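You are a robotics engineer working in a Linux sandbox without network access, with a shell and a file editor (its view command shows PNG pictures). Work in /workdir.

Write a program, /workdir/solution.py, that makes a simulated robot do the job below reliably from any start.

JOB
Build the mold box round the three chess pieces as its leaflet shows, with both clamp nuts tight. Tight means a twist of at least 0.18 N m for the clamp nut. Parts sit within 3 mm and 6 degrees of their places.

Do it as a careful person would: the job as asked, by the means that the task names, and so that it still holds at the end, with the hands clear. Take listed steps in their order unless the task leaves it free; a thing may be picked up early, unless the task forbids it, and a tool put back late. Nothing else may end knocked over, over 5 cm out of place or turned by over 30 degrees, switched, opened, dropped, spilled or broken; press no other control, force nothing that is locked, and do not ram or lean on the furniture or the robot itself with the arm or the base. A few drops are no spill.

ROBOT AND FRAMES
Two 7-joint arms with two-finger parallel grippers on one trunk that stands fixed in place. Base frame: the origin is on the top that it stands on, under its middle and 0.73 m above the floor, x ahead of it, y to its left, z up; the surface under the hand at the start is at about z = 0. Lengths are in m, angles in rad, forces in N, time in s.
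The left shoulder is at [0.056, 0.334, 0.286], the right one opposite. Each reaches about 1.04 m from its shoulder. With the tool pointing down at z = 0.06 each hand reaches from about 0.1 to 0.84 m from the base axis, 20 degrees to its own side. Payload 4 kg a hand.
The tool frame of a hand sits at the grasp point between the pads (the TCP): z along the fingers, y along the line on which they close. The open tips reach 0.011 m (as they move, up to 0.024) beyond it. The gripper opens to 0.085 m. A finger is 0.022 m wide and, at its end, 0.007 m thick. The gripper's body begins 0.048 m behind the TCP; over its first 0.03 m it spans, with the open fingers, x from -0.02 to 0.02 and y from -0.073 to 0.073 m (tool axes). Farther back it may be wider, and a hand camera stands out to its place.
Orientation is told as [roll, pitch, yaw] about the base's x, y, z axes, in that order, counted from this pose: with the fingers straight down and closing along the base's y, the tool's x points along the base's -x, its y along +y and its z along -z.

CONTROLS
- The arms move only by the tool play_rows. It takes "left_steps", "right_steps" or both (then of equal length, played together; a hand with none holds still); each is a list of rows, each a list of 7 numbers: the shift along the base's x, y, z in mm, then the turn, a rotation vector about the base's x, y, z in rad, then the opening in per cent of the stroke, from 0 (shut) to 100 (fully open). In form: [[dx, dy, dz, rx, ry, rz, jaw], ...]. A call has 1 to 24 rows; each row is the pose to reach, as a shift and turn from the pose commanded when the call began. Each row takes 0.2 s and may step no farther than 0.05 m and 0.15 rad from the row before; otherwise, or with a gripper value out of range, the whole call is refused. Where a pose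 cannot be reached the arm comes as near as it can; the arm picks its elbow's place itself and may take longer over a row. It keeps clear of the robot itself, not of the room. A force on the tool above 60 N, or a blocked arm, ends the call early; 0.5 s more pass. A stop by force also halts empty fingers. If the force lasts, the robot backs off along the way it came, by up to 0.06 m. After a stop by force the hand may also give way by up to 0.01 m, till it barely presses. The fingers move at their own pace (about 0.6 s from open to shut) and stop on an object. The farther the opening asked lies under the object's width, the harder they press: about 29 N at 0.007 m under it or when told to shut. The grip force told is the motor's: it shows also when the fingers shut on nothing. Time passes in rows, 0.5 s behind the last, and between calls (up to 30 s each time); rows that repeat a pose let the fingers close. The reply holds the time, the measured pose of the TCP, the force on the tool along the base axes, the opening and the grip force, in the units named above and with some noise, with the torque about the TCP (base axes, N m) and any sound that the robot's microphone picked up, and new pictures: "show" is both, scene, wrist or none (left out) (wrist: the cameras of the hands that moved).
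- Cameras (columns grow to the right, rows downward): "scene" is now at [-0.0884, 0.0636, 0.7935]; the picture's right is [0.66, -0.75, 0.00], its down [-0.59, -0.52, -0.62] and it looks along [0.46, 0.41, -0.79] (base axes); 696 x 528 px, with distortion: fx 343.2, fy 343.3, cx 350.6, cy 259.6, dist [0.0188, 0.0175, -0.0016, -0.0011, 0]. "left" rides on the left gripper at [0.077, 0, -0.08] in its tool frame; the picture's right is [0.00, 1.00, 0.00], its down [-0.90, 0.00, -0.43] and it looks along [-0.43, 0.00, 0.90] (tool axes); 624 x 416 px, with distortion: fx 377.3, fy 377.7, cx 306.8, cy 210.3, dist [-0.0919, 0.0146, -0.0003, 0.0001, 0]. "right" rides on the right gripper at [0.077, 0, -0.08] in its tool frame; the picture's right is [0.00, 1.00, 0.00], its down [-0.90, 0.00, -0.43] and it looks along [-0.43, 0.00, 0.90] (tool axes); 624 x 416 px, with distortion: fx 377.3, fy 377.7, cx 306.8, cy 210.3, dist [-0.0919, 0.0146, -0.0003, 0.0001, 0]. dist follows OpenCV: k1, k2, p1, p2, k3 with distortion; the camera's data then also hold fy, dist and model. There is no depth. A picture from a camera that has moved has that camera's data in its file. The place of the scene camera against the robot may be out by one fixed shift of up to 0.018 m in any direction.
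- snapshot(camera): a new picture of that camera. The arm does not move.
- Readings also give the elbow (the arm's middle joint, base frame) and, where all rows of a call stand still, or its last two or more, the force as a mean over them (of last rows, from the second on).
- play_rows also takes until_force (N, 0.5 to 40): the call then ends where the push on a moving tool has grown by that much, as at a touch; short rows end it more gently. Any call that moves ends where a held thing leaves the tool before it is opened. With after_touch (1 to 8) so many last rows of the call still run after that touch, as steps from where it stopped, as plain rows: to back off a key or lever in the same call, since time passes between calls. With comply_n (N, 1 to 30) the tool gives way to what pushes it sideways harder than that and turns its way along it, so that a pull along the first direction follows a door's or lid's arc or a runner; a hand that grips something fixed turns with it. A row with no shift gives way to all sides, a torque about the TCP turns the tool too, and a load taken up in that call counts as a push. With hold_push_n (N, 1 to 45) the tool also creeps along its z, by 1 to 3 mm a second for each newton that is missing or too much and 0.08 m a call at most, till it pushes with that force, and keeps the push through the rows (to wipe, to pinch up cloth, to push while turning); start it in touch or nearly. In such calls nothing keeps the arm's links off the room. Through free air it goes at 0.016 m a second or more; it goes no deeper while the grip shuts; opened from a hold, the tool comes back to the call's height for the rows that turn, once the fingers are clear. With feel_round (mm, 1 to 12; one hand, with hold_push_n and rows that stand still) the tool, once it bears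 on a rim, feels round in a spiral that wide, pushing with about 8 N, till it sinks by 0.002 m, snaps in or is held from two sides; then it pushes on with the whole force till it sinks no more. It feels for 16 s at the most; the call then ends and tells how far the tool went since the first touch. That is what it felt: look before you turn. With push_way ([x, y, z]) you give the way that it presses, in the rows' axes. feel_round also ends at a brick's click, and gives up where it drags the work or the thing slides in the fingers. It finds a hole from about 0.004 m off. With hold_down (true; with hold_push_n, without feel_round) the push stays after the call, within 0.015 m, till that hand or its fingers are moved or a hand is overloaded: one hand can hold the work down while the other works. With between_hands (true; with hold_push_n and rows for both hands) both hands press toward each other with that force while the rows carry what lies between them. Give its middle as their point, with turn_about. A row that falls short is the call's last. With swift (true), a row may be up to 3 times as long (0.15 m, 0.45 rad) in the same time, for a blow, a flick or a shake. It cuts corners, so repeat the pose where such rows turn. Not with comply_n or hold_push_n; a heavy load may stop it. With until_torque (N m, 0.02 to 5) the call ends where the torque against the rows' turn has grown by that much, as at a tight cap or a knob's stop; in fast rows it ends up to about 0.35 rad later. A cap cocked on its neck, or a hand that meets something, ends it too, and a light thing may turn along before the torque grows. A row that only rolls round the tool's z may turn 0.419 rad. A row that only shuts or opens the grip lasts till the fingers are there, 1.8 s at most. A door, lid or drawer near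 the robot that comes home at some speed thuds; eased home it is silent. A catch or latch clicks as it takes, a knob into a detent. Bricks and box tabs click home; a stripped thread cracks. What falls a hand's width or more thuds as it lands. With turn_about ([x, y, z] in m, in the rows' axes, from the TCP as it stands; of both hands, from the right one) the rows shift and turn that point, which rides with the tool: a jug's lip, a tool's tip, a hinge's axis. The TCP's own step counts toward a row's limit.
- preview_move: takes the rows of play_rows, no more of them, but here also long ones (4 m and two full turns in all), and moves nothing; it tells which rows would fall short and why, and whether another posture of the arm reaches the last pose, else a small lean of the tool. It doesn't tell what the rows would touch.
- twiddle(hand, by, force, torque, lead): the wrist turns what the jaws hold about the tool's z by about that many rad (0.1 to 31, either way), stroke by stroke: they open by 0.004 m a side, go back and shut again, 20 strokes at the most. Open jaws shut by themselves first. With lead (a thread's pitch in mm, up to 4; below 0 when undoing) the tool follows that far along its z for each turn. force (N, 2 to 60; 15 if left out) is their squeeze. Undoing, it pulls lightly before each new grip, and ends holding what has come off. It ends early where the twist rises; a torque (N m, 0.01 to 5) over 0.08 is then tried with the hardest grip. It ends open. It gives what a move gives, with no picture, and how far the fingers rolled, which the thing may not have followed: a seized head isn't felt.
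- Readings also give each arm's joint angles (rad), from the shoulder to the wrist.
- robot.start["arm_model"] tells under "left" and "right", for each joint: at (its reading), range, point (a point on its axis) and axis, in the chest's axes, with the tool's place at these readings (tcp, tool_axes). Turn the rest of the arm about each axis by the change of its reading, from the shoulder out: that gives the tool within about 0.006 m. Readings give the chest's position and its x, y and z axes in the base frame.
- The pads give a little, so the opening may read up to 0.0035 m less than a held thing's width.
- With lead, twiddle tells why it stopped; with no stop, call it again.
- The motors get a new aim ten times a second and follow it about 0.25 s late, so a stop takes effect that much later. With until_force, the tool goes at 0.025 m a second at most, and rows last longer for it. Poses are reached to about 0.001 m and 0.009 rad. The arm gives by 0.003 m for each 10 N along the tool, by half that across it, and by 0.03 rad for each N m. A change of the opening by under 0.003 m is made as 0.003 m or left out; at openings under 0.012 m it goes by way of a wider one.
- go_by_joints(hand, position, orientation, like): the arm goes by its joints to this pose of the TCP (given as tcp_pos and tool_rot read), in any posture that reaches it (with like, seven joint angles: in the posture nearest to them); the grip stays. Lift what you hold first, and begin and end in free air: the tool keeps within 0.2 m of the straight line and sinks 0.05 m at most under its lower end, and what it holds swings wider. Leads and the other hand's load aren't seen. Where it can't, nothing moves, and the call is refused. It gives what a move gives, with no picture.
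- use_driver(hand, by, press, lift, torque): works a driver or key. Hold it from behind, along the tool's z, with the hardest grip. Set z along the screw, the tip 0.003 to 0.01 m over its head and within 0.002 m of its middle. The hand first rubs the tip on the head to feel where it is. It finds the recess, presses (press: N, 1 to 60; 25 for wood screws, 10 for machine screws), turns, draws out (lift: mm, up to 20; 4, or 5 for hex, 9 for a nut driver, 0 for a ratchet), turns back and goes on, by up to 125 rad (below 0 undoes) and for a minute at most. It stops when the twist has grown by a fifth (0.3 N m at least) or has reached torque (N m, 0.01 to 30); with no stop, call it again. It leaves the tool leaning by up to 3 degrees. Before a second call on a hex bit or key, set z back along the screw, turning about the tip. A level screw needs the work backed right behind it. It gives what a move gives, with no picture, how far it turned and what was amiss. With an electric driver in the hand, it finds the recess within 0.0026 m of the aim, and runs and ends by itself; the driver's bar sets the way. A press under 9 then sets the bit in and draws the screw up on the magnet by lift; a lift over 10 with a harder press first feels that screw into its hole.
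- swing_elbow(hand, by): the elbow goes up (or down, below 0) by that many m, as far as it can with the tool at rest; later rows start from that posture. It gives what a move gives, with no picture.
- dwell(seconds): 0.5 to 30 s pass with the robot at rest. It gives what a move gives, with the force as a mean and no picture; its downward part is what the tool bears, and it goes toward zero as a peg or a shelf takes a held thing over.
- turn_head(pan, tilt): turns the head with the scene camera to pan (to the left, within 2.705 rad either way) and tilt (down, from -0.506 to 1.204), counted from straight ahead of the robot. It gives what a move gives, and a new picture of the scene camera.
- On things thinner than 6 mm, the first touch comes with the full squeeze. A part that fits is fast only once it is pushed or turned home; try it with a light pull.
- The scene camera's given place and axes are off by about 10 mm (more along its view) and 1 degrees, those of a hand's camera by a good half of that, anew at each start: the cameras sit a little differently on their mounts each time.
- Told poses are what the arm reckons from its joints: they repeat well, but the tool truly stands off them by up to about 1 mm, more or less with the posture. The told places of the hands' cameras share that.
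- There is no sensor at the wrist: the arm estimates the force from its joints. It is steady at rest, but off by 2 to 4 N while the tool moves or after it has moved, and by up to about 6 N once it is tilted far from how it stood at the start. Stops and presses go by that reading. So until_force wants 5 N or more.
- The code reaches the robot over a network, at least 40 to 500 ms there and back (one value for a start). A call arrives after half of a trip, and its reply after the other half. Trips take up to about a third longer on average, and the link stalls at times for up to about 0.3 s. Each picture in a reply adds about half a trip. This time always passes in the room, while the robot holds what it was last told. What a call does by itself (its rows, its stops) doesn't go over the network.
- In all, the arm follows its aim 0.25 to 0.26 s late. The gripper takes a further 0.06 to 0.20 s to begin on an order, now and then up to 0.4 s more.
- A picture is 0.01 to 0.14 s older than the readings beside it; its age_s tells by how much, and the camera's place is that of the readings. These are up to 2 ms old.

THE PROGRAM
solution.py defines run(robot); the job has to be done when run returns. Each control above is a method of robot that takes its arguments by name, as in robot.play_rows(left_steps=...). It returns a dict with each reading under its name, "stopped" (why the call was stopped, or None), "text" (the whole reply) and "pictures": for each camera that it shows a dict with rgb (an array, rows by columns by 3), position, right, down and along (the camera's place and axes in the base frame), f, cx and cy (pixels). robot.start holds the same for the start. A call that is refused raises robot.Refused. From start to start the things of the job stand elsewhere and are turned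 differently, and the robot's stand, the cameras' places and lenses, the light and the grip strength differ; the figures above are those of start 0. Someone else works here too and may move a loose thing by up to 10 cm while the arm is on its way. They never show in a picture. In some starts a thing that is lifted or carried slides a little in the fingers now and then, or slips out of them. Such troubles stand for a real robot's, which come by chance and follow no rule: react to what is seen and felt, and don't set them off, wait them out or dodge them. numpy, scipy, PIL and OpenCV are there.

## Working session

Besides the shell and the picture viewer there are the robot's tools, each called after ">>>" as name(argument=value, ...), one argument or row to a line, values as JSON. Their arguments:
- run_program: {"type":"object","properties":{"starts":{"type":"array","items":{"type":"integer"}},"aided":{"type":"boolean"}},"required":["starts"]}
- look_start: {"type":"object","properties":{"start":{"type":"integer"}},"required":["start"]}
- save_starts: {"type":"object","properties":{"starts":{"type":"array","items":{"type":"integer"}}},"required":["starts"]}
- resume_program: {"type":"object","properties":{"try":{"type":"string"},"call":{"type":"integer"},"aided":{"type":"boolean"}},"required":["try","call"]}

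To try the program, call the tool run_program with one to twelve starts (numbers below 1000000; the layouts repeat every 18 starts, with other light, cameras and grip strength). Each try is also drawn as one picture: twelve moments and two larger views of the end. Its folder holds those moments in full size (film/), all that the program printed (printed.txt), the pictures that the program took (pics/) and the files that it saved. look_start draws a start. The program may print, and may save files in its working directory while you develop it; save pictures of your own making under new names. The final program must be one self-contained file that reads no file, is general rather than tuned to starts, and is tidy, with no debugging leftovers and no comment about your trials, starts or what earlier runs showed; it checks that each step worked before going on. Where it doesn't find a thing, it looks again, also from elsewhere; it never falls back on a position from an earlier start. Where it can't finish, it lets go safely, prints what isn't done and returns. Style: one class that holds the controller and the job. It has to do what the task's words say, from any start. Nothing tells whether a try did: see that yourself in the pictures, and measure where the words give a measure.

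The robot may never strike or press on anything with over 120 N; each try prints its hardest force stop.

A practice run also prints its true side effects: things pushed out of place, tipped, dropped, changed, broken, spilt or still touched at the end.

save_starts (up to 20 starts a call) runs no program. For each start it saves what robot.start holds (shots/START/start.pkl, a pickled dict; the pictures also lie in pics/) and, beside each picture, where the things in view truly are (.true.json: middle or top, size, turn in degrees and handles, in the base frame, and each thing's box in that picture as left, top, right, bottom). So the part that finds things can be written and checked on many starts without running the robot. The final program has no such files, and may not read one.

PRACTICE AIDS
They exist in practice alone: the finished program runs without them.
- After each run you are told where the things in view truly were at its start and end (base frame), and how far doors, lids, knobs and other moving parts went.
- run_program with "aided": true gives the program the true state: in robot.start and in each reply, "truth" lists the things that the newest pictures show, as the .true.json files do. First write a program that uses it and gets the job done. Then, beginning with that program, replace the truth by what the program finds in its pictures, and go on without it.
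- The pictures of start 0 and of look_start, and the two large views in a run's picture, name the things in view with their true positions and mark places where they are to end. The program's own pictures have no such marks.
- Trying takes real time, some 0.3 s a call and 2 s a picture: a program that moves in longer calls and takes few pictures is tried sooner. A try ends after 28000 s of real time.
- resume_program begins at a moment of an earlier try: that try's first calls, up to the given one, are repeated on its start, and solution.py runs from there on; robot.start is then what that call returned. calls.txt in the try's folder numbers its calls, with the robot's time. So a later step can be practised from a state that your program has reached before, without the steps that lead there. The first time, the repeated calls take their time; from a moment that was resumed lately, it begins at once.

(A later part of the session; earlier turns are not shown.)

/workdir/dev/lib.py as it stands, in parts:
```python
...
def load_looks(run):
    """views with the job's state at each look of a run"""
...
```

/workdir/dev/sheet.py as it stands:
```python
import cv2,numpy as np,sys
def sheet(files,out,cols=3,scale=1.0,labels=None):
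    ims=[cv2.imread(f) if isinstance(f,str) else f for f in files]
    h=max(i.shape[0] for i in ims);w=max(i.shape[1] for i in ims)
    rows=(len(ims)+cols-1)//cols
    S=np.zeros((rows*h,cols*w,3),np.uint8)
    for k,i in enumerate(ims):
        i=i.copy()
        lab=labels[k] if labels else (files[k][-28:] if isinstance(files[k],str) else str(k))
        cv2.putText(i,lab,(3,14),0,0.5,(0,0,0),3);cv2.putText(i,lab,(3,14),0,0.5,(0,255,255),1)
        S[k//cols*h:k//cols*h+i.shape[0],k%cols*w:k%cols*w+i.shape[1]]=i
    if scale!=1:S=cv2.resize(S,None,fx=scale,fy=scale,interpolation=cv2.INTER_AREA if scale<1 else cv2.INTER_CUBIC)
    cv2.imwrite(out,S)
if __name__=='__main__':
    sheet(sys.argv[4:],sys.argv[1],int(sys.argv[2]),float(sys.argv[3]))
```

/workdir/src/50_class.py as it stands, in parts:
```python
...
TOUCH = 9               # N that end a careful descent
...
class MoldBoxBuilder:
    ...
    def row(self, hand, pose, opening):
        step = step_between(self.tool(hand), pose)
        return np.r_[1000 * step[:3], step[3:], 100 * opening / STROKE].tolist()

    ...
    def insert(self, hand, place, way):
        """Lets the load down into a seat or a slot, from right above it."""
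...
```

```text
                                                                                                                                                                                                                                                                                                                                                                                                                                                                                                                                                                                                                                                                                                                                                                                                                                                                                                                                                                                                                                                                                                                                                                                                                                                                                                                                                                                                                                                                                                                                                                                                                                                                                                                                                                                                                                                                                                                                                                                                                                                                                                                                                                                                                                                                                                                                                                                                                                                                               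                                                                                                                 end

start 96: the program ran to its end; ended at 1015 s after 419 calls; force stops 0; side effects: none; picture: runs/030_start96/film.png
truly, at the start (base frame, m): mold base middle [0.357, 0.089, 0.049], turned -89.0 degrees; resin rook middle [0.429, -0.234, 0.025], turned 100.0 degrees; resin bishop middle [0.356, -0.09, 0.028], turned 82.0 degrees; resin pawn middle [0.214, -0.032, 0.022], turned -136.0 degrees; corner post middle [0.272, -0.063, 0.035], turned 61.0 degrees; corner post middle [0.242, -0.129, 0.035], turned -116.0 degrees; corner post middle [0.449, 0.264, 0.035], turned -106.0 degrees; corner post middle [0.33, -0.148, 0.035], turned 115.0 degrees; long wall middle [0.375, 0.425, 0.035], turned 0.0 degrees; long wall middle [0.375, 0.345, 0.035], turned 0.0 degrees; short wall middle [0.375, 0.385, 0.035], turned 0.0 degrees; short wall middle [0.375, 0.305, 0.035], turned 0.0 degrees; top frame middle [0.225, 0.13, 0.016], turned -93.0 degrees; clamp nut middle [0.124, 0.238, 0.007], turned -155.0 degrees; leaflet middle [0.592, 0.098, 0.133], turned -87.0 degrees
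truly, at the end (base frame, m): mold base middle [0.357, 0.089, 0.049], turned -89.0 degrees; resin rook middle [0.356, 0.128, 0.036], turned 56.0 degrees; resin bishop middle [0.358, 0.087, 0.039], turned 114.0 degrees; resin pawn middle [0.358, 0.05, 0.033], turned -151.0 degrees; corner post middle [0.392, 0.158, 0.043], turned -178.0 degrees; corner post middle [0.323, 0.02, 0.043], turned 1.0 degrees; corner post middle [0.32, 0.156, 0.043], turned -89.0 degrees; corner post middle [0.395, 0.022, 0.043], turned 91.0 degrees; long wall middle [0.394, 0.09, 0.047], turned 92.0 degrees; long wall middle [0.321, 0.089, 0.047], turned -89.0 degrees; short wall middle [0.356, 0.157, 0.047], turned 1.0 degrees; short wall middle [0.358, 0.021, 0.047], turned 1.0 degrees; top frame middle [0.357, 0.089, 0.082], turned 91.0 degrees; clamp nut middle [0.124, 0.238, 0.007], turned -155.0 degrees; small thumb nut middle [0.278, -0.53, 0.084], turned -90.0 degrees; small thumb nut middle [0.321, -0.558, 0.084], turned -90.0 degrees
                                                                                                                                                                                                                                                                                                                                                                                                                                                                                                                                                                                                                                                                                                                                                                                                                                                                                                                                                                                                                                                                                                                                                                                                                                                                                                                                                                                                             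                                                                                                                                                                                                                                                                                                                                                                                                                                                                                                                                                                                                                                                                                                                                                                                                                                                                                                                                                                                                                                                                                                                                                                                   end

start 97: the program ran to its end; ended at 521 s after 215 calls; force stops 0; side effects: none; picture: runs/030_start97/film.png
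truly, at the start (base frame, m): mold base middle [0.378, 0.015, 0.049], turned -100.0 degrees; resin rook middle [0.155, -0.151, 0.025], turned 108.0 degrees; resin bishop middle [0.418, -0.313, 0.028], turned 27.0 degrees; resin pawn middle [0.356, -0.145, 0.022], turned 154.0 degrees; corner post middle [0.305, -0.14, 0.035], turned -131.0 degrees; corner post middle [0.195, -0.235, 0.035], turned -8.0 degrees; corner post middle [0.218, -0.114, 0.035], turned 91.0 degrees; corner post middle [0.282, -0.24, 0.035], turned 35.0 degrees; long wall middle [0.375, 0.325, 0.035], turned 0.0 degrees; long wall middle [0.375, 0.245, 0.035], turned 0.0 degrees; short wall middle [0.375, 0.285, 0.035], turned 0.0 degrees; short wall middle [0.375, 0.205, 0.035], turned 0.0 degrees; top frame middle [0.23, 0.03, 0.016], turned -90.0 degrees; clamp nut middle [0.106, -0.015, 0.007], turned -118.0 degrees; clamp nut middle [0.235, 0.293, 0.007], turned 151.0 degrees; leaflet middle [0.593, 0.002, 0.133], turned -88.0 degrees
truly, at the end (base frame, m): mold base middle [0.378, 0.015, 0.049], turned -100.0 degrees; resin rook middle [0.385, 0.053, 0.036], turned 112.0 degrees; resin bishop middle [0.377, 0.014, 0.039], turned 32.0 degrees; resin pawn middle [0.232, 0.023, 0.025], turned 76.0 degrees; corner post middle [0.305, -0.14, 0.035], turned -131.0 degrees; corner post middle [0.195, -0.235, 0.035], turned -8.0 degrees; corner post middle [0.218, -0.114, 0.035], turned 91.0 degrees; corner post middle [0.282, -0.24, 0.035], turned 35.0 degrees; long wall middle [0.375, 0.325, 0.035], turned 0.0 degrees; long wall middle [0.375, 0.245, 0.035], turned 0.0 degrees; short wall middle [0.375, 0.285, 0.035], turned 0.0 degrees; short wall middle [0.375, 0.205, 0.035],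 turned 0.0 degrees; top frame middle [0.23, 0.03, 0.016], turned -90.0 degrees; clamp nut middle [0.106, -0.015, 0.007], turned -118.0 degrees; clamp nut middle [0.235, 0.293, 0.007], turned 151.0 degrees; small thumb nut middle [0.278, -0.63, 0.084], turned -90.0 degrees
                                                                                                                                                                                                                                                                                                                                                                                                                                                                                                                                                                                                                                                                                                                                                                                                                                                                                                                                                                                                                                                                                                                                                                                                                                                                                                                                                                                                                                                                                                                                                                                                                                                                                                                                                                                                                                                                                                                                                                                                                                                                                                                                                                                                              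                                                                                                                                                                                                                                                                                                                                                                                  end

start 98: the program ran to its end; ended at 783 s after 323 calls; force stops 1, the hardest at 60 N; side effects: none; picture: runs/030_start98/film.png
truly, at the start (base frame, m): mold base middle [0.388, 0.059, 0.049], turned -70.0 degrees; resin rook middle [0.256, -0.231, 0.025], turned -46.0 degrees; resin bishop middle [0.456, -0.114, 0.028], turned 176.0 degrees; resin pawn middle [0.322, -0.232, 0.022], turned -4.0 degrees; corner post middle [0.298, -0.166, 0.035], turned 30.0 degrees; corner post middle [0.204, -0.192, 0.035], turned 178.0 degrees; corner post middle [0.448, -0.183, 0.035], turned -169.0 degrees; corner post middle [0.394, -0.224, 0.035], turned -18.0 degrees; long wall middle [0.375, 0.325, 0.035], turned 0.0 degrees; long wall middle [0.375, 0.245, 0.035], turned 0.0 degrees; short wall middle [0.375, 0.285, 0.035], turned 0.0 degrees; short wall middle [0.375, 0.205, 0.035], turned 0.0 degrees; top frame middle [0.225, 0.011, 0.016], turned -92.0 degrees; clamp nut middle [0.255, 0.287, 0.007], turned 94.0 degrees; clamp nut middle [0.111, 0.079, 0.007], turned -131.0 degrees; leaflet middle [0.599, 0.051, 0.133], turned -88.0 degrees
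truly, at the end (base frame, m): mold base middle [0.388, 0.059, 0.049], turned -70.0 degrees; resin rook middle [0.376, 0.096, 0.036], turned -10.0 degrees; resin bishop middle [0.389, 0.056, 0.039], turned 146.0 degrees; resin pawn middle [0.402, 0.022, 0.033], turned -28.0 degrees; corner post middle [0.445, 0.007, 0.043], turned 110.0 degrees; corner post middle [0.378, -0.017, 0.043], turned 20.0 degrees; corner post middle [0.4, 0.135, 0.043], turned -160.0 degrees; corner post middle [0.332, 0.111, 0.043], turned -70.0 degrees; long wall middle [0.375, 0.325, 0.035], turned 0.0 degrees; long wall middle [0.375, 0.245, 0.035], turned 0.0 degrees; short wall middle [0.312, -0.255, 0.003], turned 23.0 degrees; short wall middle [0.375, 0.205, 0.035], turned 0.0 degrees; top frame middle [0.225, 0.011, 0.016], turned -92.0 degrees; clamp nut middle [0.255, 0.287, 0.007], turned 94.0 degrees; clamp nut middle [0.111, 0.079, 0.007], turned -131.0 degrees; small thumb nut middle [0.278, -0.63, 0.084], turned -90.0 degrees
                                                                                                                                                                                                                                                                                                                                                                                                                                                                                                                                                                                                                                                                                                                                                                                                                                                                                                                                                                                                                                                                                                                                                                                                                                                                                                                                                                                                                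                                                                                                                                                                                                                                                                                                                                                                                                                                                                                                                                                                                                                                                                                                                                                                                                                                                                                                                                                                                                                                                                                                                                                                                end

start 103: the program ran to its end; ended at 2818 s after 1027 calls; force stops 0; side effects: none; picture: runs/030_start103/film.png
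truly, at the start (base frame, m): mold base middle [0.317, 0.357, 0.049], turned -83.0 degrees; resin rook middle [0.279, 0.147, 0.025], turned 0.0 degrees; resin bishop middle [0.216, 0.122, 0.028], turned -22.0 degrees; resin pawn middle [0.227, 0.062, 0.022], turned -154.0 degrees; corner post middle [0.092, 0.434, 0.035], turned -74.0 degrees; corner post middle [0.127, 0.131, 0.035], turned -110.0 degrees; corner post middle [0.342, 0.16, 0.035], turned -158.0 degrees; corner post middle [0.045, 0.243, 0.035], turned -178.0 degrees; long wall middle [0.325, 0.675, 0.035], turned 0.0 degrees; long wall middle [0.325, 0.595, 0.035], turned 0.0 degrees; short wall middle [0.325, 0.635, 0.035], turned 0.0 degrees; short wall middle [0.325, 0.555, 0.035], turned 0.0 degrees; top frame middle [0.18, 0.38, 0.016], turned -90.0 degrees; clamp nut middle [0.183, 0.57, 0.007], turned 106.0 degrees; clamp nut middle [0.174, 0.707, 0.007], turned 125.0 degrees; leaflet middle [0.537, 0.323, 0.133], turned -93.0 degrees
truly, at the end (base frame, m): mold base middle [0.315, 0.374, 0.049], turned -83.0 degrees; resin rook middle [0.311, 0.413, 0.036], turned -37.0 degrees; resin bishop middle [0.304, 0.364, 0.044], turned -135.0 degrees; resin pawn middle [0.319, 0.335, 0.033], turned 153.0 degrees; corner post middle [0.271, 0.437, 0.043], turned -83.0 degrees; corner post middle [0.288, 0.302, 0.043], turned 7.0 degrees; corner post middle [0.359, 0.311, 0.043], turned 97.0 degrees; corner post middle [0.343, 0.446, 0.043], turned -174.0 degrees; long wall middle [0.325, 0.595, 0.035], turned 0.0 degrees; short wall middle [0.217, 0.152, 0.003], turned 12.0 degrees; short wall middle [0.325, 0.555, 0.035], turned 0.0 degrees; top frame middle [0.18, 0.38, 0.016], turned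 -90.0 degrees; brown flat box left front ear middle [0.12, -0.738, 0.002], turned to -0.0 degrees (shut 90.0, open 0.0)
truly, parts that move: brown flat box left front ear turns from 90 (shut) to 0 (open) degrees: -0 at the start, -0 to -0 on the way, -0 at the end
                                                                                                                                                                                                                                                                                                                                                                                                                                                                                                                                                                                                                                                                                                                                                                                                                                                                                                                                                                                                                                                                                                                                                                                                                                                                                                                                                                                                                                                                                                                                                                                                                                                                                                                                                                                                                                                                                                                                                                                                                                                                                                                                                                                                                   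                                                                                                                                                                                                                                                                                                                                                                             end

start 104: the program ran to its end; ended at 1144 s after 516 calls; force stops 0; side effects: none; picture: runs/030_start104/film.png
truly, at the start (base frame, m): mold base middle [0.392, 0.016, 0.049], turned -89.0 degrees; resin rook middle [0.118, -0.1, 0.025], turned -96.0 degrees; resin bishop middle [0.305, -0.231, 0.028], turned -61.0 degrees; resin pawn middle [0.389, -0.14, 0.022], turned 29.0 degrees; corner post middle [0.392, -0.316, 0.035], turned 118.0 degrees; corner post middle [0.179, -0.19, 0.035], turned 68.0 degrees; corner post middle [0.24, -0.263, 0.035], turned 64.0 degrees; corner post middle [0.229, -0.126, 0.035], turned -102.0 degrees; long wall middle [0.375, 0.325, 0.035], turned 0.0 degrees; long wall middle [0.375, 0.245, 0.035], turned 0.0 degrees; short wall middle [0.375, 0.285, 0.035], turned 0.0 degrees; short wall middle [0.375, 0.205, 0.035], turned 0.0 degrees; top frame middle [0.23, 0.03, 0.016], turned -90.0 degrees; clamp nut middle [0.118, 0.025, 0.007], turned -74.0 degrees; clamp nut middle [0.223, 0.2, 0.007], turned 115.0 degrees; leaflet middle [0.599, 0.042, 0.133], turned -92.0 degrees
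truly, at the end (base frame, m): mold base middle [0.392, 0.016, 0.049], turned -89.0 degrees; resin rook middle [0.391, 0.054, 0.036], turned -19.0 degrees; resin bishop middle [0.392, 0.013, 0.039], turned -15.0 degrees; resin pawn middle [0.392, -0.023, 0.033], turned -10.0 degrees; corner post middle [0.43, -0.051, 0.043], turned 91.0 degrees; corner post middle [0.357, -0.053, 0.043], turned 1.0 degrees; corner post middle [0.426, 0.099, 0.042], turned -177.0 degrees; corner post middle [0.355, 0.097, 0.042], turned -92.0 degrees; long wall middle [0.429, 0.017, 0.047], turned -89.0 degrees; long wall middle [0.355, 0.015, 0.047], turned 91.0 degrees; short wall middle [0.391, 0.098, 0.043], turned 2.0 degrees; top frame middle [0.392, 0.015, 0.082], turned -89.0 degrees; clamp nut middle [0.118, 0.025, 0.007], turned -74.0 degrees; clamp nut middle [0.223, 0.2, 0.007], turned 115.0 degrees; small thumb nut middle [0.278, -0.63, 0.084], turned -90.0 degrees; black wheel middle [0.278, -0.63, 0.059], turned -90.0 degrees
                                                                                                                                                                                                                                                                                                                                                                                                                                                                                                                                                                                                                                                                                                                                                                                                                                                                                                                                                                                                                                                                                                                                                                                                                                                                                                                                                                                                             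                                                                                                                                                                                                                                                                                                                                                                                                                                                                                                                                                                                                                                                                                                                                                                                                                                                                                                                                                                                                                                                                                                                                                                                   end

start 105: the program ran to its end; ended at 2812 s after 1112 calls; force stops 0; side effects: none; picture: runs/030_start105/film.png
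truly, at the start (base frame, m): mold base middle [0.43, -0.07, 0.049], turned -180.0 degrees; resin rook middle [0.296, 0.16, 0.025], turned -38.0 degrees; resin bishop middle [0.155, -0.286, 0.028], turned -101.0 degrees; resin pawn middle [0.234, 0.012, 0.022], turned -138.0 degrees; corner post middle [0.531, 0.175, 0.035], turned -96.0 degrees; corner post middle [0.137, -0.025, 0.035], turned 81.0 degrees; corner post middle [0.214, 0.071, 0.035], turned 89.0 degrees; corner post middle [0.218, -0.135, 0.035], turned 86.0 degrees; long wall middle [0.725, -0.075, 0.035], turned -90.0 degrees; long wall middle [0.645, -0.075, 0.035], turned -90.0 degrees; short wall middle [0.685, -0.075, 0.035], turned -90.0 degrees; short wall middle [0.605, -0.075, 0.035], turned -90.0 degrees; top frame middle [0.447, 0.07, 0.016], turned -179.0 degrees; clamp nut middle [0.632, 0.201, 0.007], turned -87.0 degrees; clamp nut middle [0.487, -0.16, 0.007], turned -112.0 degrees; leaflet middle [0.424, -0.295, 0.133], turned 179.0 degrees
truly, at the end (base frame, m): mold base middle [0.431, -0.07, 0.049], turned 179.0 degrees; resin rook middle [0.469, -0.071, 0.036], turned -93.0 degrees; resin bishop middle [0.429, -0.07, 0.039], turned 1.0 degrees; resin pawn middle [0.405, -0.072, 0.039], turned -172.0 degrees; corner post middle [0.363, -0.034, 0.043], turned -91.0 degrees; corner post middle [0.515, 0.187, 0.01], turned 14.0 degrees; corner post middle [0.499, -0.035, 0.043], turned 179.0 degrees; corner post middle [0.277, 0.154, 0.035], turned 30.0 degrees; long wall middle [0.725, -0.075, 0.035], turned -90.0 degrees; long wall middle [0.436, -0.163, 0.011], turned 172.0 degrees; short wall middle [0.507, -0.08, 0.041], turned -84.0 degrees; short wall middle [0.361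, -0.091, 0.019], turned -95.0 degrees; top frame middle [0.447, 0.07, 0.016], turned -179.0 degrees; clamp nut middle [0.632, 0.201, 0.007], turned -87.0 degrees
                                                                                                                                                                                                                                                                                                                                                                                                                                                                                                                                                                                                                                                                                                                                                                                                                                                                                                                                                                                                                                                                                                                                                                                                                                                                                                                                                                                                                                                                                                                                                                                                                                                                                                                                                                                                                                                                                                                                                                                                                                                                                                                                                                                                                                                                                                                             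                                                                                                                                                                                                                                                                   end

start 106: the program ran to its end; ended at 2824 s after 1152 calls; force stops 0; side effects: none; picture: runs/030_start106/film.png
truly, at the start (base frame, m): mold base middle [0.361, 0.462, 0.049], turned -88.0 degrees; resin rook middle [0.314, 0.272, 0.025], turned 145.0 degrees; resin bishop middle [0.545, 0.209, 0.028], turned -83.0 degrees; resin pawn middle [0.453, 0.414, 0.022], turned -161.0 degrees; corner post middle [0.47, 0.2, 0.035], turned -69.0 degrees; corner post middle [0.165, 0.316, 0.035], turned -5.0 degrees; corner post middle [0.192, 0.194, 0.035], turned 87.0 degrees; corner post middle [0.451, 0.352, 0.035], turned 77.0 degrees; long wall middle [0.375, 0.775, 0.035], turned 0.0 degrees; long wall middle [0.375, 0.695, 0.035], turned 0.0 degrees; short wall middle [0.375, 0.735, 0.035], turned 0.0 degrees; short wall middle [0.375, 0.655, 0.035], turned 0.0 degrees; top frame middle [0.23, 0.48, 0.016], turned -90.0 degrees; clamp nut middle [0.501, 0.757, 0.007], turned -139.0 degrees; clamp nut middle [0.174, 0.719, 0.007], turned 12.0 degrees; small thumb nut middle [0.321, -0.152, 0.084], turned -90.0 degrees
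truly, at the end (base frame, m): mold base middle [0.361, 0.462, 0.049], turned -88.0 degrees; resin rook middle [0.36, 0.501, 0.036], turned -153.0 degrees; resin bishop middle [0.361, 0.459, 0.039], turned -36.0 degrees; resin pawn middle [0.362, 0.423, 0.033], turned 148.0 degrees; corner post middle [0.394, 0.531, 0.043], turned -178.0 degrees; corner post middle [0.327, 0.393, 0.043], turned 2.0 degrees; corner post middle [0.322, 0.528, 0.043], turned -87.0 degrees; corner post middle [0.399, 0.395, 0.043], turned 92.0 degrees; short wall middle [0.486, 0.198, 0.003], turned -157.0 degrees; top frame middle [0.23, 0.48, 0.016], turned -90.0 degrees; clamp nut middle [0.501, 0.757, 0.007], turned -139.0 degrees; clamp nut middle [0.174, 0.719, 0.007], turned 12.0 degrees; white insert carton middle [0.005, -0.665, 0.01], turned 4.0 degrees; brown flat box left front ear middle [0.171, -0.638, 0.002], turned to -0.0 degrees (shut 90.0, open 0.0); teal pulley middle [0.005, -0.75, 0.01], turned 180.0 degrees; brown flat box inner wall middle [0.113, -0.75, 0.002], turned to -0.0 degrees (shut 90.0, open 0.0)
truly, parts that move: brown flat box left front ear turns from 90 (shut) to 0 (open) degrees: -0 at the start, -0 to -0 on the way, -0 at the end; brown flat box inner wall turns from 90 (shut) to 0 (open) degrees: -0 at the start, -0 to -0 on the way, -0 at the end
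                                                                                                                                                                                                                                                                                                                                                                                                                                                                                                                                                                                                                                                                                                                                                                                                                                                                                                                                                                                                                                                                                                                                                                                                                                                                                                                                                                                                                                                                                                                                                                                                                                                                                                                                                                                                                                                                                                                                                                                                                                                                                                                                                                                                                                                                                                                                                                                                                                                                                                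                                                                                                end
```

```bash
cd /workdir; for s in 91 97 104 93 98 95 96; do echo "== $s"; grep -E "TROUBLE|Not done|built and|SOUND|GIVE UP|is not in its|DROPPED" runs/030_start$s/printed.txt | cut -c1-110 | head -14; done; grep -v "unwind" runs/030_start91/printed.txt | cut -c1-170 | head -50
```

```text
== 91
[ 36 t120 c11 w117] TROUBLE RuntimeError("the looks at the mold base don't agree")
[ 71 t236 c23 w230] TROUBLE RuntimeError("the looks at the mold base don't agree")
[107 t351 c34 w341] TROUBLE RuntimeError("the looks at the mold base don't agree")
[143 t466 c44 w445] TROUBLE RuntimeError("the looks at the mold base don't agree")
Not done: a rook is not in place; a bishop is not in place; a pawn is not in place; a post is not in place; a 
== 97
[106 t262 c31 w288] GIVE UP pawn
[106 t262 c32 w289] TROUBLE RuntimeError('the pawn has shifted in the fingers')
[145 t350 c42 w394] TROUBLE RuntimeError('the fingers did not close on the pawn')
[168 t405 c50 w451] TROUBLE RuntimeError('the fingers did not close on the pawn')
[191 t463 c56 w504] TROUBLE RuntimeError('the fingers did not close on the pawn')
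[211 t506 c62 w541] TROUBLE RuntimeError('the fingers did not close on the pawn')
Not done: a pawn is not in place; a post is not in place; a post is not in place; a post is not in place; a po
== 104
[ 67 t187 c25 w199] TROUBLE RuntimeError('the rook is not where it was')
[134 t329 c44 w372] GIVE UP pawn
[134 t329 c45 w372] TROUBLE RuntimeError('the pawn has shifted in the fingers')
[239 t548 c62 w620]    SOUND None [0.0, 0.0, 1.0]] | head pan, tilt: [0.045, 1.0] | heard: thud | stopped in r
[239 t550 c62 w620] TROUBLE RuntimeError('the post slipped out of the fingers')
[323 t706 c80 w800] GIVE UP long wall
[323 t706 c80 w802] TROUBLE RuntimeError('the long wall has shifted in the fingers')
Not done: a nut is not in place; a nut is not in place; the clamp nuts were not felt to be tight
== 93
[ 59 t189 c28 w203] TROUBLE RuntimeError('the rook is not where it was')
[ 91 t260 c38 w284] GIVE UP rook
[ 91 t260 c39 w285] TROUBLE RuntimeError('the rook has shifted in the fingers')
[308 t791 c116 w911] GIVE UP long wall
[308 t791 c117 w912] TROUBLE RuntimeError('the long wall has shifted in the fingers')
a post is not in its seat
a post is not in its seat
a post is not in its seat
a short wall is not in its seat
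[668 t1734 c206 w1791] TROUBLE RuntimeError('no post was found')
[698 t1814 c212 w1851] TROUBLE RuntimeError('the mold base was not found')
[706 t1833 c215 w1868] TROUBLE RuntimeError('the mold base was not found')
[734 t1913 c222 w1930] TROUBLE RuntimeError('the mold base was not found')
[753 t1966 c227 w1969] TROUBLE RuntimeError('the mold base was not found')
== 98
[ 85 t227 c27 w253] GIVE UP bishop
[ 85 t227 c27 w254] TROUBLE RuntimeError('the bishop has shifted in the fingers')
[219 t499 c53 w588] GIVE UP short wall
[219 t499 c54 w589] TROUBLE RuntimeError('the short wall has shifted in the fingers')
[243 t558 c63 w652] TROUBLE RuntimeError('the fingers did not close on the short wall')
[268 t632 c79 w727] TROUBLE RuntimeError('the fingers did not close on the short wall')
[296 t704 c91 w795] TROUBLE RuntimeError('the fingers did not close on the short wall')
[318 t763 c104 w858] TROUBLE RuntimeError('the fingers did not close on the short wall')
Not done: a short wall is not in place; a short wall is not in place; a long wall is not in place; a long wall
== 95
[286 t763 c83 w738] GIVE UP post
[286 t763 c83 w738] TROUBLE RuntimeError('the post has shifted in the fingers')
[389 t996 c110 w991] TROUBLE RuntimeError('the short wall slipped out of the fingers')
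[416 t1064 c119 w1052] GIVE UP short wall
[416 t1064 c119 w1052] TROUBLE RuntimeError('the short wall has shifted in the fingers')
[441 t1130 c130 w1119] TROUBLE RuntimeError('the fingers did not close on the short wall')
[506 t1307 c164 w1295] TROUBLE RuntimeError('the short wall is not where it was')
[529 t1373 c173 w1350] TROUBLE RuntimeError('the fingers did not close on the short wall')
[558 t1460 c184 w1420] TROUBLE RuntimeError('the fingers did not close on the short wall')
[645 t1683 c220 w1612] TROUBLE RuntimeError('the fingers did not close on the short wall')
[668 t1734 c227 w1655] TROUBLE RuntimeError('the fingers did not close on the short wall')
Not done: a short wall is not in place; a short wall is not in place; a long wall is not in place; a long wall
== 96
[123 t331 c39 w390] GIVE UP post
[123 t331 c39 w391] TROUBLE RuntimeError('the post has shifted in the fingers')
[289 t694 c70 w804] GIVE UP long wall
[289 t694 c70 w805] TROUBLE RuntimeError('the long wall has shifted in the fingers')
[385 t934 c98 w1055] GIVE UP frame
[385 t934 c99 w1055] TROUBLE RuntimeError('the frame has shifted in the fingers')
Not done: a nut is not in place; a nut is not in place; the clamp nuts were not felt to be tight
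wall 15:01:21 /workdir/runs/030_start91
[ 10 t41 c7 w47] travel left [0.354 0.517 0.171] [0.   0.31 1.72] J [-1.02  0.42 -0.31  1.9  -0.16  1.02  2.24]
[ 11 t41 c7 w49] find_base left [371.1 434.7 -11.1] [  0.4  -0.  -90.2] 1.0 402 0.2
[ 14 t51 c7 w57] travel left [0.397 0.442 0.181] [-0.    0.3  -1.03] J [ 0.14  0.36  0.3   1.93  0.21  1.   -2.09]
[ 15 t51 c8 w59] find_base left [371.3 425.9 -11.1] [ -0.1   0.4 -90.2] 1.0 443 0.25
[ 16 t55 c8 w62] travel left [0.342 0.356 0.191] [ 0.    0.3  -2.21] J [ 0.28  0.02  0.07  2.33  0.44  0.71 -1.47]
[ 17 t55 c8 w64] find_base left [367.1 427.3 -11. ] [  0.4  -0.5 -90.1] 0.99 439 0.21
[ 18 t60 c8 w67] travel left [0.415 0.445 0.201] [ 0.    0.31 -0.24] J [ 0.09  0.48  0.44  1.68 -0.03  1.28 -2.56]
[ 19 t60 c8 w69] find_base left [374.2 428.  -11.1] [  0.4   0.5 -90.1] 0.99 490 0.27
[ 24 t82 c9 w86] travel right [0.362 0.33  0.171] [ 0.    0.31 -1.81] J [-1.93 -0.92 -2.78  0.92 -0.44  1.07  0.46]
[ 25 t82 c9 w87] find_base right [369.4 430.8  -0.1] [ -0.4  -0.2 -90.2] 1.0 343 0.15
[ 28 t99 c10 w98] travel right [0.397 0.301 0.207] [ 0.   -0.6   1.72] J [ 1.    0.78  0.21  1.2  -0.78  0.9  -1.88]
[ 29 t99 c10 w100] find_base right [374.  432.2   3.6] [  0.2   0.2 -90.4] 0.96 357 0.29
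[ 32 t115 c10 w111] travel right [0.331 0.377 0.191] [ 0.    0.31 -2.6 ] J [ 1.32  1.08  0.15  0.49  0.07  1.35 -0.72]
[ 33 t115 c11 w112] find_base right [369.5 433.1   0.9] [ -0.2   0.1 -90.2] 1.0 466 0.18
[ 35 t120 c11 w116] travel right [0.386 0.355 0.187] [ 0.    0.6  -1.42] J [ 0.92  0.89 -0.1   1.04 -0.46  0.8   1.01]
[ 36 t120 c11 w117] find_base right [369.9 430.6   1.6] [ -0.4  -0.6 -90.1] 0.98 476 0.22
[ 36 t120 c11 w117] TROUBLE RuntimeError("the looks at the mold base don't agree")
the looks at the mold base don't agree
[ 46 t156 c17 w150] travel left [0.348 0.517 0.171] [0.   0.31 1.72] J [-1.02  0.41 -0.3   1.91 -0.16  1.02  2.25]
[ 47 t156 c18 w152] find_base left [371.1 434.6 -10.7] [  0.2  -0.  -90.2] 1.0 372 0.2
[ 50 t167 c18 w161] travel left [0.397 0.442 0.181] [-0.    0.3  -1.03] J [ 0.08  0.36  0.23  1.92  0.24  1.   -2.13]
[ 51 t167 c18 w162] find_base left [371.5 425.7 -11. ] [ -0.1   0.4 -90.2] 1.0 443 0.24
[ 52 t171 c18 w165] travel left [0.342 0.356 0.191] [ 0.    0.3  -2.21] J [ 0.21  0.02 -0.    2.33  0.44  0.71 -1.47]
[ 53 t171 c19 w168] find_base left [367.  427.2 -10.8] [  0.4  -0.5 -90.1] 0.99 441 0.22
[ 54 t176 c19 w171] travel left [0.415 0.445 0.201] [ 0.    0.31 -0.24] J [ 0.02  0.47  0.33  1.68  0.    1.28 -2.6 ]
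[ 55 t176 c19 w174] find_base left [374.3 428.1 -11.4] [  0.4   0.4 -90.2] 1.0 489 0.26
[ 60 t200 c20 w193] travel right [0.362 0.33  0.171] [ 0.    0.31 -1.81] J [-1.99 -0.91 -2.95  0.92 -0.27  1.03  0.38]
[ 61 t200 c20 w195] find_base right [369.4 431.    0.1] [ -0.3  -0.1 -90.2] 1.0 335 0.15
[ 64 t217 c21 w210] travel right [0.397 0.301 0.207] [ 0.   -0.6   1.72] J [ 1.01  0.78  0.22  1.19 -0.77  0.9  -1.89]
[ 65 t217 c21 w212] find_base right [373.8 432.2   3.9] [  0.1   0.1 -90.4] 0.97 359 0.27
[ 68 t232 c22 w224] travel right [0.331 0.377 0.191] [ 0.    0.31 -2.6 ] J [ 1.32  1.07  0.15  0.5   0.07  1.34 -0.72]
[ 69 t232 c22 w225] find_base right [369.3 432.8   1.1] [ -0.2   0.1 -90.2] 1.0 469 0.18
[ 70 t236 c22 w228] travel right [0.386 0.354 0.187] [ 0.    0.6  -1.42] J [ 0.76  0.94 -0.5   1.04  0.    0.75  0.74]
[ 71 t236 c23 w230] find_base right [369.7 430.9   1.6] [ -0.5  -0.5 -90.1] 0.99 476 0.22
[ 71 t236 c23 w230] TROUBLE RuntimeError("the looks at the mold base don't agree")
the looks at the mold base don't agree
[ 81 t269 c29 w266] travel left [0.354 0.517 0.171] [0.   0.31 1.72] J [-1.02  0.41 -0.32  1.9  -0.15  1.01  2.22]
[ 82 t269 c30 w267] find_base left [370.9 434.8 -10.8] [  0.2   0.  -90.1] 1.0 387 0.19
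[ 85 t280 c30 w275] travel left [0.397 0.442 0.181] [-0.    0.3  -1.03] J [ 0.15  0.36  0.31  1.93  0.2   0.99 -2.08]
[ 86 t280 c30 w277] find_base left [371.6 425.8 -11.1] [ -0.1   0.4 -90.2] 1.0 442 0.25
[ 87 t283 c30 w279] travel left [0.342 0.356 0.191] [ 0.    0.3  -2.21] J [ 0.29  0.02  0.08  2.33  0.43  0.71 -1.46]
[ 88 t283 c31 w280] find_base left [366.8 427.3 -10.9] [  0.4  -0.5 -90.1] 0.98 438 0.22
[ 89 t288 c31 w284] travel left [0.415 0.445 0.201] [ 0.    0.31 -0.24] J [ 0.08  0.48  0.42  1.67 -0.02  1.29 -2.57]
[ 90 t288 c31 w285] find_base left [374.4 427.9 -11.3] [  0.5   0.4 -90.1] 0.99 488 0.27
[ 95 t312 c32 w303] travel right [0.362 0.33  0.171] [ 0.    0.31 -1.81] J [-1.99 -0.91 -2.95  0.92 -0.26  1.04  0.37]
[ 96 t312 c32 w305] find_base right [369.6 431.   -0.1] [ -0.3  -0.1 -90.2] 1.0 329 0.15
[ 99 t330 c33 w320] travel right [0.397 0.301 0.207] [ 0.   -0.6   1.72] J [ 1.01  0.78  0.22  1.2  -0.79  0.9  -1.88]
[100 t330 c33 w321] find_base right [373.7 432.4   3.5] [  0.1   0.2 -90.4] 0.98 354 0.25
[103 t345 c33 w333] travel right [0.331 0.377 0.191] [ 0.    0.31 -2.6 ] J [ 1.32  1.08  0.17  0.48  0.05  1.36 -0.72]
```

```bash
cd /workdir; cat > dev/lg.sh <<'E'
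#!/bin/bash
# lg.sh RUN FROM TO [width]
grep -v "travel\|unwind\|forget" /workdir/runs/$1*/printed.txt | awk -F'[][]' -v a=$2 -v b=$3 '{split($2,x," "); if (x[1]>=a && x[1]<=b) print}' | sed -E 's/ t[0-9]+ c[0-9]+ w[0-9]+//; s/stopped play_rows stopped in row ([0-9]+) \((left|right) hand\): the force on the tool changed by as much as was asked; the commanded pose now lies on the row.s line, as far along as the tool got/TOUCH row \1/; s/ +/ /g' | cut -c1-${4:-170}
E
chmod +x dev/lg.sh; dev/lg.sh 030_start104 323 470
```

```text
[323] track base True [393.3 17.1 0. ] [ 0. 0. -89.1] err [ 1.3 1.1 -0.5] yaw -0 tilt 0
[323] grip [-1.4 -0.2 60.8] [180. -0.3 0.1] 0.95 258 0.27 w 0.0049 err [0.8 0.3 0. ] yaw -0 tilt 0
[323] GIVE UP long wall
[323] TROUBLE RuntimeError('the long wall has shifted in the fingers')
[327] stopped play_rows stopped in row 10 (left hand): the held thing left the tool; the commanded pose is now the measured one [0.3393, -0.1736, 0.1049] [0.2, -0.2, -0.4
[331] track base True [392.9 16.8 0. ] [ 0. 0. -89.1] err [ 0.9 0.8 -0.5] yaw -0 tilt 0
[331] inspected
[343] SETTLE long wall [ 348.6 -194.8 2.6] [ 89.6 -0.1 175.1] astray err [ 1.2 1.1 -0.2] yaw 0 tilt 90
[343] examined ['long wall'] [ 0.352 -0.166 0.02 ]
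[343] sought long wall
[343] plan long wall [ 0.349 -0.195] 4.95 right lean 40/50 w62 -> rack [0.345 0.285 0.066] tilt 90
[346] shows long wall True [-1. -0.6 0. ] err [ 0.3 0.6 -0.2] yaw -0 tilt 90
[346] measure long wall True [ 347.5 -195.3 2.6] [ 89.6 -0.1 174.9] err [ 0.3 0.6 -0.2] yaw -0 tilt 90
[346] approached long wall [ 0.348 -0.195] 4.87 right lean 40/50 w62 -> rack [0.345 0.285 0.066] tilt 90
[349] shows long wall True [-0.6 -0.2 0. ] err [-0.3 0.4 -0.2] yaw -0 tilt 90
[352] picked long wall width 0.0619 grip [ 9.1 31.1 17. ] [-89.6 -40. 179.7]
[355] track rack False [375.5 265.3 0. ] [ 0. 0. -0.1] 
[355] grip [ 9.7 31.9 18.4] [-89.4 -39.7 179.3] 0.84 680 0.45 w 0.0619 err [ 0.3 2.2 -0.9] yaw 1 tilt 90
[357] track rack False [375.5 265.3 0. ] [ 0. 0. -0.1] 
[357] grip [ 5.3 31.8 23.2] [ -90.2 -41. -179.9] 0.82 606 0.52 w 0.0619 err [ 0.8 3. -7. ] yaw 17 tilt 90
[359] TOUCH row 8 [0.375, 0.2654, 0.0842] [-0.8, -0.7, 1.9] 0.0619
[361] track rack False [375.5 265.3 0. ] [ 0. 0. -0.1] 
[361] grip [ 4.2 30.8 35.3] [ -90.2 -31.9 -180. ] 0.54 572 0.97 w 0.0619 err [ 0.1 10.5 -16.3] yaw -5 tilt 90
[363] track rack False [375.5 265.3 0. ] [ 0. 0. -0.1] 
[363] grip [ 4.2 30.8 35.3] [ -90.2 -31.9 -180. ] 0.55 528 1.0 w 0.0619 err [ -1.1 13.4 -13.7] yaw 28 tilt 90
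[365] TOUCH row 9 [0.3755, 0.2551, 0.081] [0.3, 1.6, 2.5] 0.0619
[365] inserted long wall rack [0.3, 1.6, 2.5]
[366] delivered long wall rack [344.6 285.4 66.5] [ 0.1 90. 0. ]
[367] filled [('long wall', array([-308.5, -12.9, 35. ]), 0, [0.004, 0.066]), ('long wall', array([-207.5, -14.5, 21. ]), 90, [0.018, 0.023])]
[377] examined ['long wall'] [0.376 0.285 0.066]
[388] SETTLE long wall [406.5 226.2 20.6] [-91.5 0.4 90.3] astray err [ 0.5 2.1 -1.2] yaw 0 tilt 90
[388] examined ['long wall'] [0.381 0.224 0.02 ]
[388] sought long wall
[388] plan long wall [0.406 0.226] 5.89 left lean 30/60 w62 -> rack [0.345 0.285 0.066] tilt 90
[392] shows long wall True [-0.1 -0.5 0.5] err [ 0.3 1.6 -0.6] yaw 0 tilt 90
[392] measure long wall True [406.3 225.8 21.2] [-91.5 0.4 90.3] err [ 0.3 1.6 -0.6] yaw 0 tilt 90
[392] approached long wall [0.406 0.226] 5.60 left lean 30/60 w62 -> rack [0.345 0.285 0.066] tilt 90
[395] shows long wall True [-0.5 -0.4 -0.1] err [-0.2 1.3 -0.7] yaw 0 tilt 90
[398] picked long wall width 0.0619 grip [ 11.6 -30.4 30. ] [ 89.9 29.7 -179.9]
[401] track rack False [375.5 265.3 0. ] [ 0. 0. -0.1] 
[401] grip [ 13. -30.8 30.6] [ 89.7 29.6 179.6] 0.87 409 0.46 w 0.0619 err [ 0.4 0.4 -0.5] yaw -56 tilt 91
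[403] track rack True [375.2 265.1 0. ] [0. 0. 0.] 
[403] grip [ 11.2 -30.6 29.9] [ 89.7 29.7 179.6] 0.88 208 0.36 w 0.0619 err [ 0.3 -0.6 2.2] yaw 73 tilt 90
[405] TOUCH row 3 [0.3748, 0.3058, 0.1051] [1.0, 1.4, -0.6] 0.0619
[407] track rack False [375.2 265.1 0. ] [0. 0. 0.] 
[407] grip [ 12.9 -30.8 30.9] [ 90.2 28.9 179.5] 0.92 409 0.35 w 0.0619 err [ 0.3 -0. 0.2] yaw -117 tilt 90
[409] track rack True [375.6 264.9 0. ] [0. 0. 0.1] 
[409] grip [ 12.1 -30.3 30.9] [ 90.2 28.8 179.5] 0.92 213 0.34 w 0.0619 err [ 0.6 -0.6 0.9] yaw 107 tilt 90
[411] inserted long wall rack [-1.8, 1.2, 4.8]
[412] delivered long wall rack [344.6 284.9 66.5] [-0.1 90. 0. ]
[413] filled [('long wall', array([-308.5, -12.9, 35. ]), 0, [0.004, 0.066]), ('long wall', array([-268.5, -13.5, 66. ]), 90, [0.004, 0.129])]
[420] SETTLE long wall [406.1 285.8 66.7] [ 37. -90. -36.6] astray err [0.1 0.6 0.7] yaw -128 tilt 90
[420] examined ['long wall'] [0.376 0.285 0.066]
[420] plan long wall [0.406 0.286] 2.42 left lean 30/30 w5 -> rack [0.345 0.205 0.066] tilt 90
[422] shows long wall True [ 0.5 0. -0.1] err [0.6 0.5 0.6] yaw -171 tilt 90
[422] measure long wall True [406.6 285.8 66.6] [ 80.2 -89.8 -79.6] err [0.6 0.5 0.6] yaw -171 tilt 90
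[422] approached long wall [0.407 0.286] 2.36 left lean 30/30 w5 -> rack [0.345 0.205 0.066] tilt 90
[425] shows long wall True [ 0.5 -0.2 -0.2] err [1.1 0.4 0.4] yaw -178 tilt 90
[428] picked long wall width 0.0049 grip [ 6.9 -0.5 14.4] [ 0.7 60.3 -179.6]
[430] track rack True [376.3 265.1 0. ] [ 0. 0. -0.1] 
[430] grip [ 7. -0.7 14.5] [ 0.8 60.2 -179.1] 0.85 141 0.5 w 0.0049 err [1.9 1.3 0.1] yaw 32 tilt 90
[432] track rack True [375.8 265.2 0. ] [ 0. 0. -0.1] 
[432] grip [ 6. -0.1 14.4] [ 0.2 60.3 -179.8] 0.75 154 0.56 w 0.0049 err [0.8 0.5 0.3] yaw 14 tilt 90
[434] inserted long wall rack [-0.6, 0.9, 5.6]
[435] delivered long wall rack [344.7 205.3 66.5] [ 0.1 90. 0. ]
[436] filled [('long wall', array([-308.5, -12.9, 35. ]), 0, [0.004, 0.066]), ('long wall', array([-187.5, -14.8, 66. ]), 90, [0.004, 0.129])]
[444] SETTLE long wall [406.5 205.3 66.3] [ 105. -89.9 -105.3] astray err [0.5 1.4 0.3] yaw 165 tilt 90
[444] examined ['long wall'] [0.376 0.205 0.066]
[444] plan long wall [0.406 0.205] 3.64 right lean 50/40 w5 -> base [0.357 0.016 0.016] tilt 0
[449] SWING refused right (1.2, 0.4)
[454] shows long wall True [ 0.1 -0.4 -0. ] err [0.6 1.1 0.3] yaw 172 tilt 90
[454] measure long wall True [406.6 204.9 66.3] [ 97.3 -89.9 -97.7] err [0.6 1.1 0.3] yaw 172 tilt 90
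[454] approached long wall [0.407 0.205] 3.18 right lean 50/40 w5 -> base [0.357 0.016 0.016] tilt 0
[457] shows long wall True [ 0.6 -0.1 -0. ] err [1.3 0.9 0.3] yaw 180 tilt 90
[460] picked long wall width 0.0049 grip [28.1 0.6 50.2] [-179.9 39.8 0. ]
[463] track base True [392.4 16.8 0. ] [ 0. 0. -89.] err [ 0.4 0.8 -0.5] yaw -0 tilt 0
[463] grip [26.1 1.1 50. ] [-180. 39.8 0.1] 0.95 262 0.31 w 0.0049 err [ 1.2 -1.4 0.2] yaw 0 tilt 180
[465] track base True [392.9 16.8 0. ] [ 0. 0. -89.1] err [ 0.9 0.8 -0.5] yaw -0 tilt 0
[465] grip [26.2 1.4 49.9] [-179.9 39.8 0.1] 0.93 260 0.31 w 0.0049 err [ 0.8 -1.8 0.4] yaw 0 tilt 180
[467] TOUCH row 21 [0.3553, 0.0289, 0.0857] [1.1, 1.8, 1.2] 0.0049
[467] inserted long wall base [1.1, 1.8, 1.2]
[468] delivered long wall base [356.9 16.2 16. ] [ 0. 0. -89.1]
```

```bash
cd /workdir; dev/lg.sh 030_start104 469 520 200; python3 - <<'E'
import sys; sys.path.insert(0,'dev')
from lib import *
L=load_looks('030_start104'); S=[s for s in L if s['n']>=463 and s['camera']!='scene']
for s in S:
    print(s['n'],[(t['name'][-4:],np.round(t['centre'],3).tolist(),t['tilt']) for t in s['truth'] if t['name'] in('corner post','short wall') and 0.06<t['centre'][1]<0.12])
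fs=[s['file'] for s in S]
sheet('v/a.jpg',3,0.9,[fs[i] for i in (1,2,5,6,7,len(fs)-1)]) if 0 else __import__('os').system('python3 dev/sheet.py v/a.jpg 3 0.9 '+' '.join([fs[i] for i in (1,2,5,6,7,len(fs)-1)]))
E
```

```text
[471] pressed 0.1033 [0.5, 2.4, 2.4]
[473] track base True [392.6 16.5 0. ] [ 0. 0. -89.] err [ 0.6 0.5 -0.5] yaw -0 tilt 0
[473] sits rook [-0.039 0. ] None
[473] sits pawn [0.039 0. ] None
[473] sits post [-0.068 -0.036] None
[473] sits post [-0.068 0.036] None
[473] sits short wall [-0.068 0. ] None
[473] filled [('long wall', array([-308.8, -12.4, 35. ]), 0, [0.004, 0.066]), ('long wall', array([ 0.8, -37.6, 47. ]), 180, [0.016, 0.078])]
[473] plan long wall [0.376 0.325] 1.54 left lean 0/0 w5 -> base [0.429 0.017 0.016] tilt 0
[478] track rack True [375.2 265.3 0. ] [ 0. 0. -0.2] 
[478] measure long wall True [375.3 325.3 4. ] [ 0. 0. -0.2] err [0.3 0.3 0. ] yaw -0 tilt 0
[478] approached long wall [0.375 0.325] 1.19 left lean 0/0 w5 -> base [0.429 0.017 0.016] tilt 0
[481] shows long wall True [0. 0. 0.] err [0.3 0.3 0. ] yaw -0 tilt 0
[484] picked long wall width 0.0049 grip [-0.9 0.1 60.6] [179.9 -0.2 -0.3]
[487] track base True [393.1 16.5 0. ] [ 0. 0. -89.1] err [ 1.1 0.5 -0.5] yaw -0 tilt 0
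[487] grip [-0.2 -0. 61.1] [179.6 -0.5 -0. ] 0.92 260 0.3 w 0.0049 err [1. 0.1 3.1] yaw 0 tilt 0
[489] track base True [392.7 16.5 0. ] [ 0. 0. -89.] err [ 0.7 0.5 -0.5] yaw -0 tilt 0
[489] grip [-0.4 -0.1 61.1] [179.6 -0.4 -0. ] 0.96 261 0.21 w 0.0049 err [ 1.1 -0.2 2.7] yaw 0 tilt 0
[491] inserted long wall base [-0.3, 1.4, 0.7]
[492] delivered long wall base [428.7 17.1 16. ] [ 0. 0. -89.]
[495] pressed 0.1018 [0.3, 0.6, 0.3]
[497] track base True [392.2 16.6 0. ] [ 0. 0. -88.8] err [ 0.2 0.6 -0.5] yaw 0 tilt 0
[497] sits rook [-0.039 0. ] None
[497] sits post [-0.068 0.036] None
[497] sits short wall [-0.068 0. ] None
[497] filled [('long wall', array([ 0.4, 36.8, 47. ]), 0, [0.016, 0.078]), ('long wall', array([ 0.9, -37.2, 47. ]), 180, [0.016, 0.078])]
[497] plan frame [0.231 0.031] 1.57 left lean 1/0 w16 -> base [0.392 0.017 0.078] tilt 0
[499] measure frame True [230.9 30.4 12.3] [-0.5 0.3 90. ] err [0.8 0.4 0.3] yaw 180 tilt 0
[499] approached frame [0.231 0.03 ] 1.55 left lean 1/0 w16 -> base [0.392 0.017 0.078] tilt 0
[502] shows frame True [-0.6 0.1 -0.3] err [0.2 0.5 0. ] yaw 180 tilt 0
[505] picked frame width 0.016 grip [-0.1 39.7 21.8] [-179.9 0.3 179.6]
[507] track base True [392.1 16.4 0. ] [ 0. 0. -88.9] err [ 0.1 0.4 -0.5] yaw 0 tilt 0
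[507] grip [-0. 40.5 21.9] [-179.8 0.4 179.8] 0.91 224 0.26 w 0.016 err [-0.5 0.5 0.4] yaw -180 tilt 1
[509] track base True [392.2 16.1 0. ] [ 0. 0. -88.9] err [ 0.2 0.1 -0.5] yaw 0 tilt 0
[509] grip [-0.1 40.4 21.4] [-179.8 0.4 179.8] 0.91 223 0.29 w 0.016 err [ 0.2 0.3 -0.5] yaw -180 tilt 1
[511] inserted frame base [-0.5, 1.6, 2.6]
[512] delivered frame base [392.2 16.1 78. ] [ 0. 0. -88.9]
[514] track base True [392.7 16.4 0. ] [ 0. 0. -89.] err [ 0.7 0.4 -0.5] yaw -0 tilt 0
[514] sits post [0.068 0.036] None
[514] sits post [-0.068 0.036] None
[514] sits short wall [-0.068 0. ] None
[514] sits short wall [0.068 0. ] None
[514] sits long wall [ 0. -0.036] None
[514] sits long wall [0. 0.036] None
[514] filled [('top frame', array([ 1.4, -0.8, 82. ]), 0, [0.078, 0.086])]
[516] end
463 [('post', [0.427, 0.085, 0.043], 0), ('post', [0.355, 0.083, 0.043], 0), ('wall', [0.391, 0.084, 0.047], 0)]
465 [('post', [0.427, 0.085, 0.043], 0), ('post', [0.355, 0.083, 0.043], 0), ('wall', [0.391, 0.084, 0.047], 0)]
473 [('post', [0.427, 0.096, 0.042], 33), ('post', [0.355, 0.098, 0.042], 33), ('wall', [0.391, 0.097, 0.043], 33)]
478 [('post', [0.427, 0.096, 0.042], 33), ('post', [0.355, 0.098, 0.042], 33), ('wall', [0.391, 0.097, 0.043], 33)]
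481 [('post', [0.427, 0.096, 0.042], 33), ('post', [0.355, 0.098, 0.042], 33), ('wall', [0.391, 0.097, 0.043], 33)]
487 [('post', [0.427, 0.096, 0.042], 33), ('post', [0.355, 0.098, 0.042], 33), ('wall', [0.391, 0.097, 0.043], 33)]
489 [('post', [0.427, 0.096, 0.042], 33), ('post', [0.355, 0.098, 0.042], 33), ('wall', [0.391, 0.097, 0.043], 33)]
497 [('post', [0.426, 0.099, 0.042], 31), ('post', [0.355, 0.097, 0.042], 31), ('wall', [0.391, 0.098, 0.043], 31)]
499 [('post', [0.426, 0.099, 0.042], 31), ('post', [0.355, 0.097, 0.042], 31), ('wall', [0.391, 0.098, 0.043], 31)]
502 [('post', [0.426, 0.099, 0.042], 31), ('post', [0.355, 0.097, 0.042], 31), ('wall', [0.391, 0.098, 0.043], 31)]
507 [('post', [0.426, 0.099, 0.042], 31), ('post', [0.355, 0.097, 0.042], 31), ('wall', [0.391, 0.098, 0.043], 31)]
509 [('post', [0.426, 0.099, 0.042], 31), ('post', [0.355, 0.097, 0.042], 31), ('wall', [0.391, 0.098, 0.043], 31)]
514 [('post', [0.426, 0.099, 0.042], 31), ('post', [0.355, 0.097, 0.042], 31), ('wall', [0.391, 0.098, 0.043], 31)]
```

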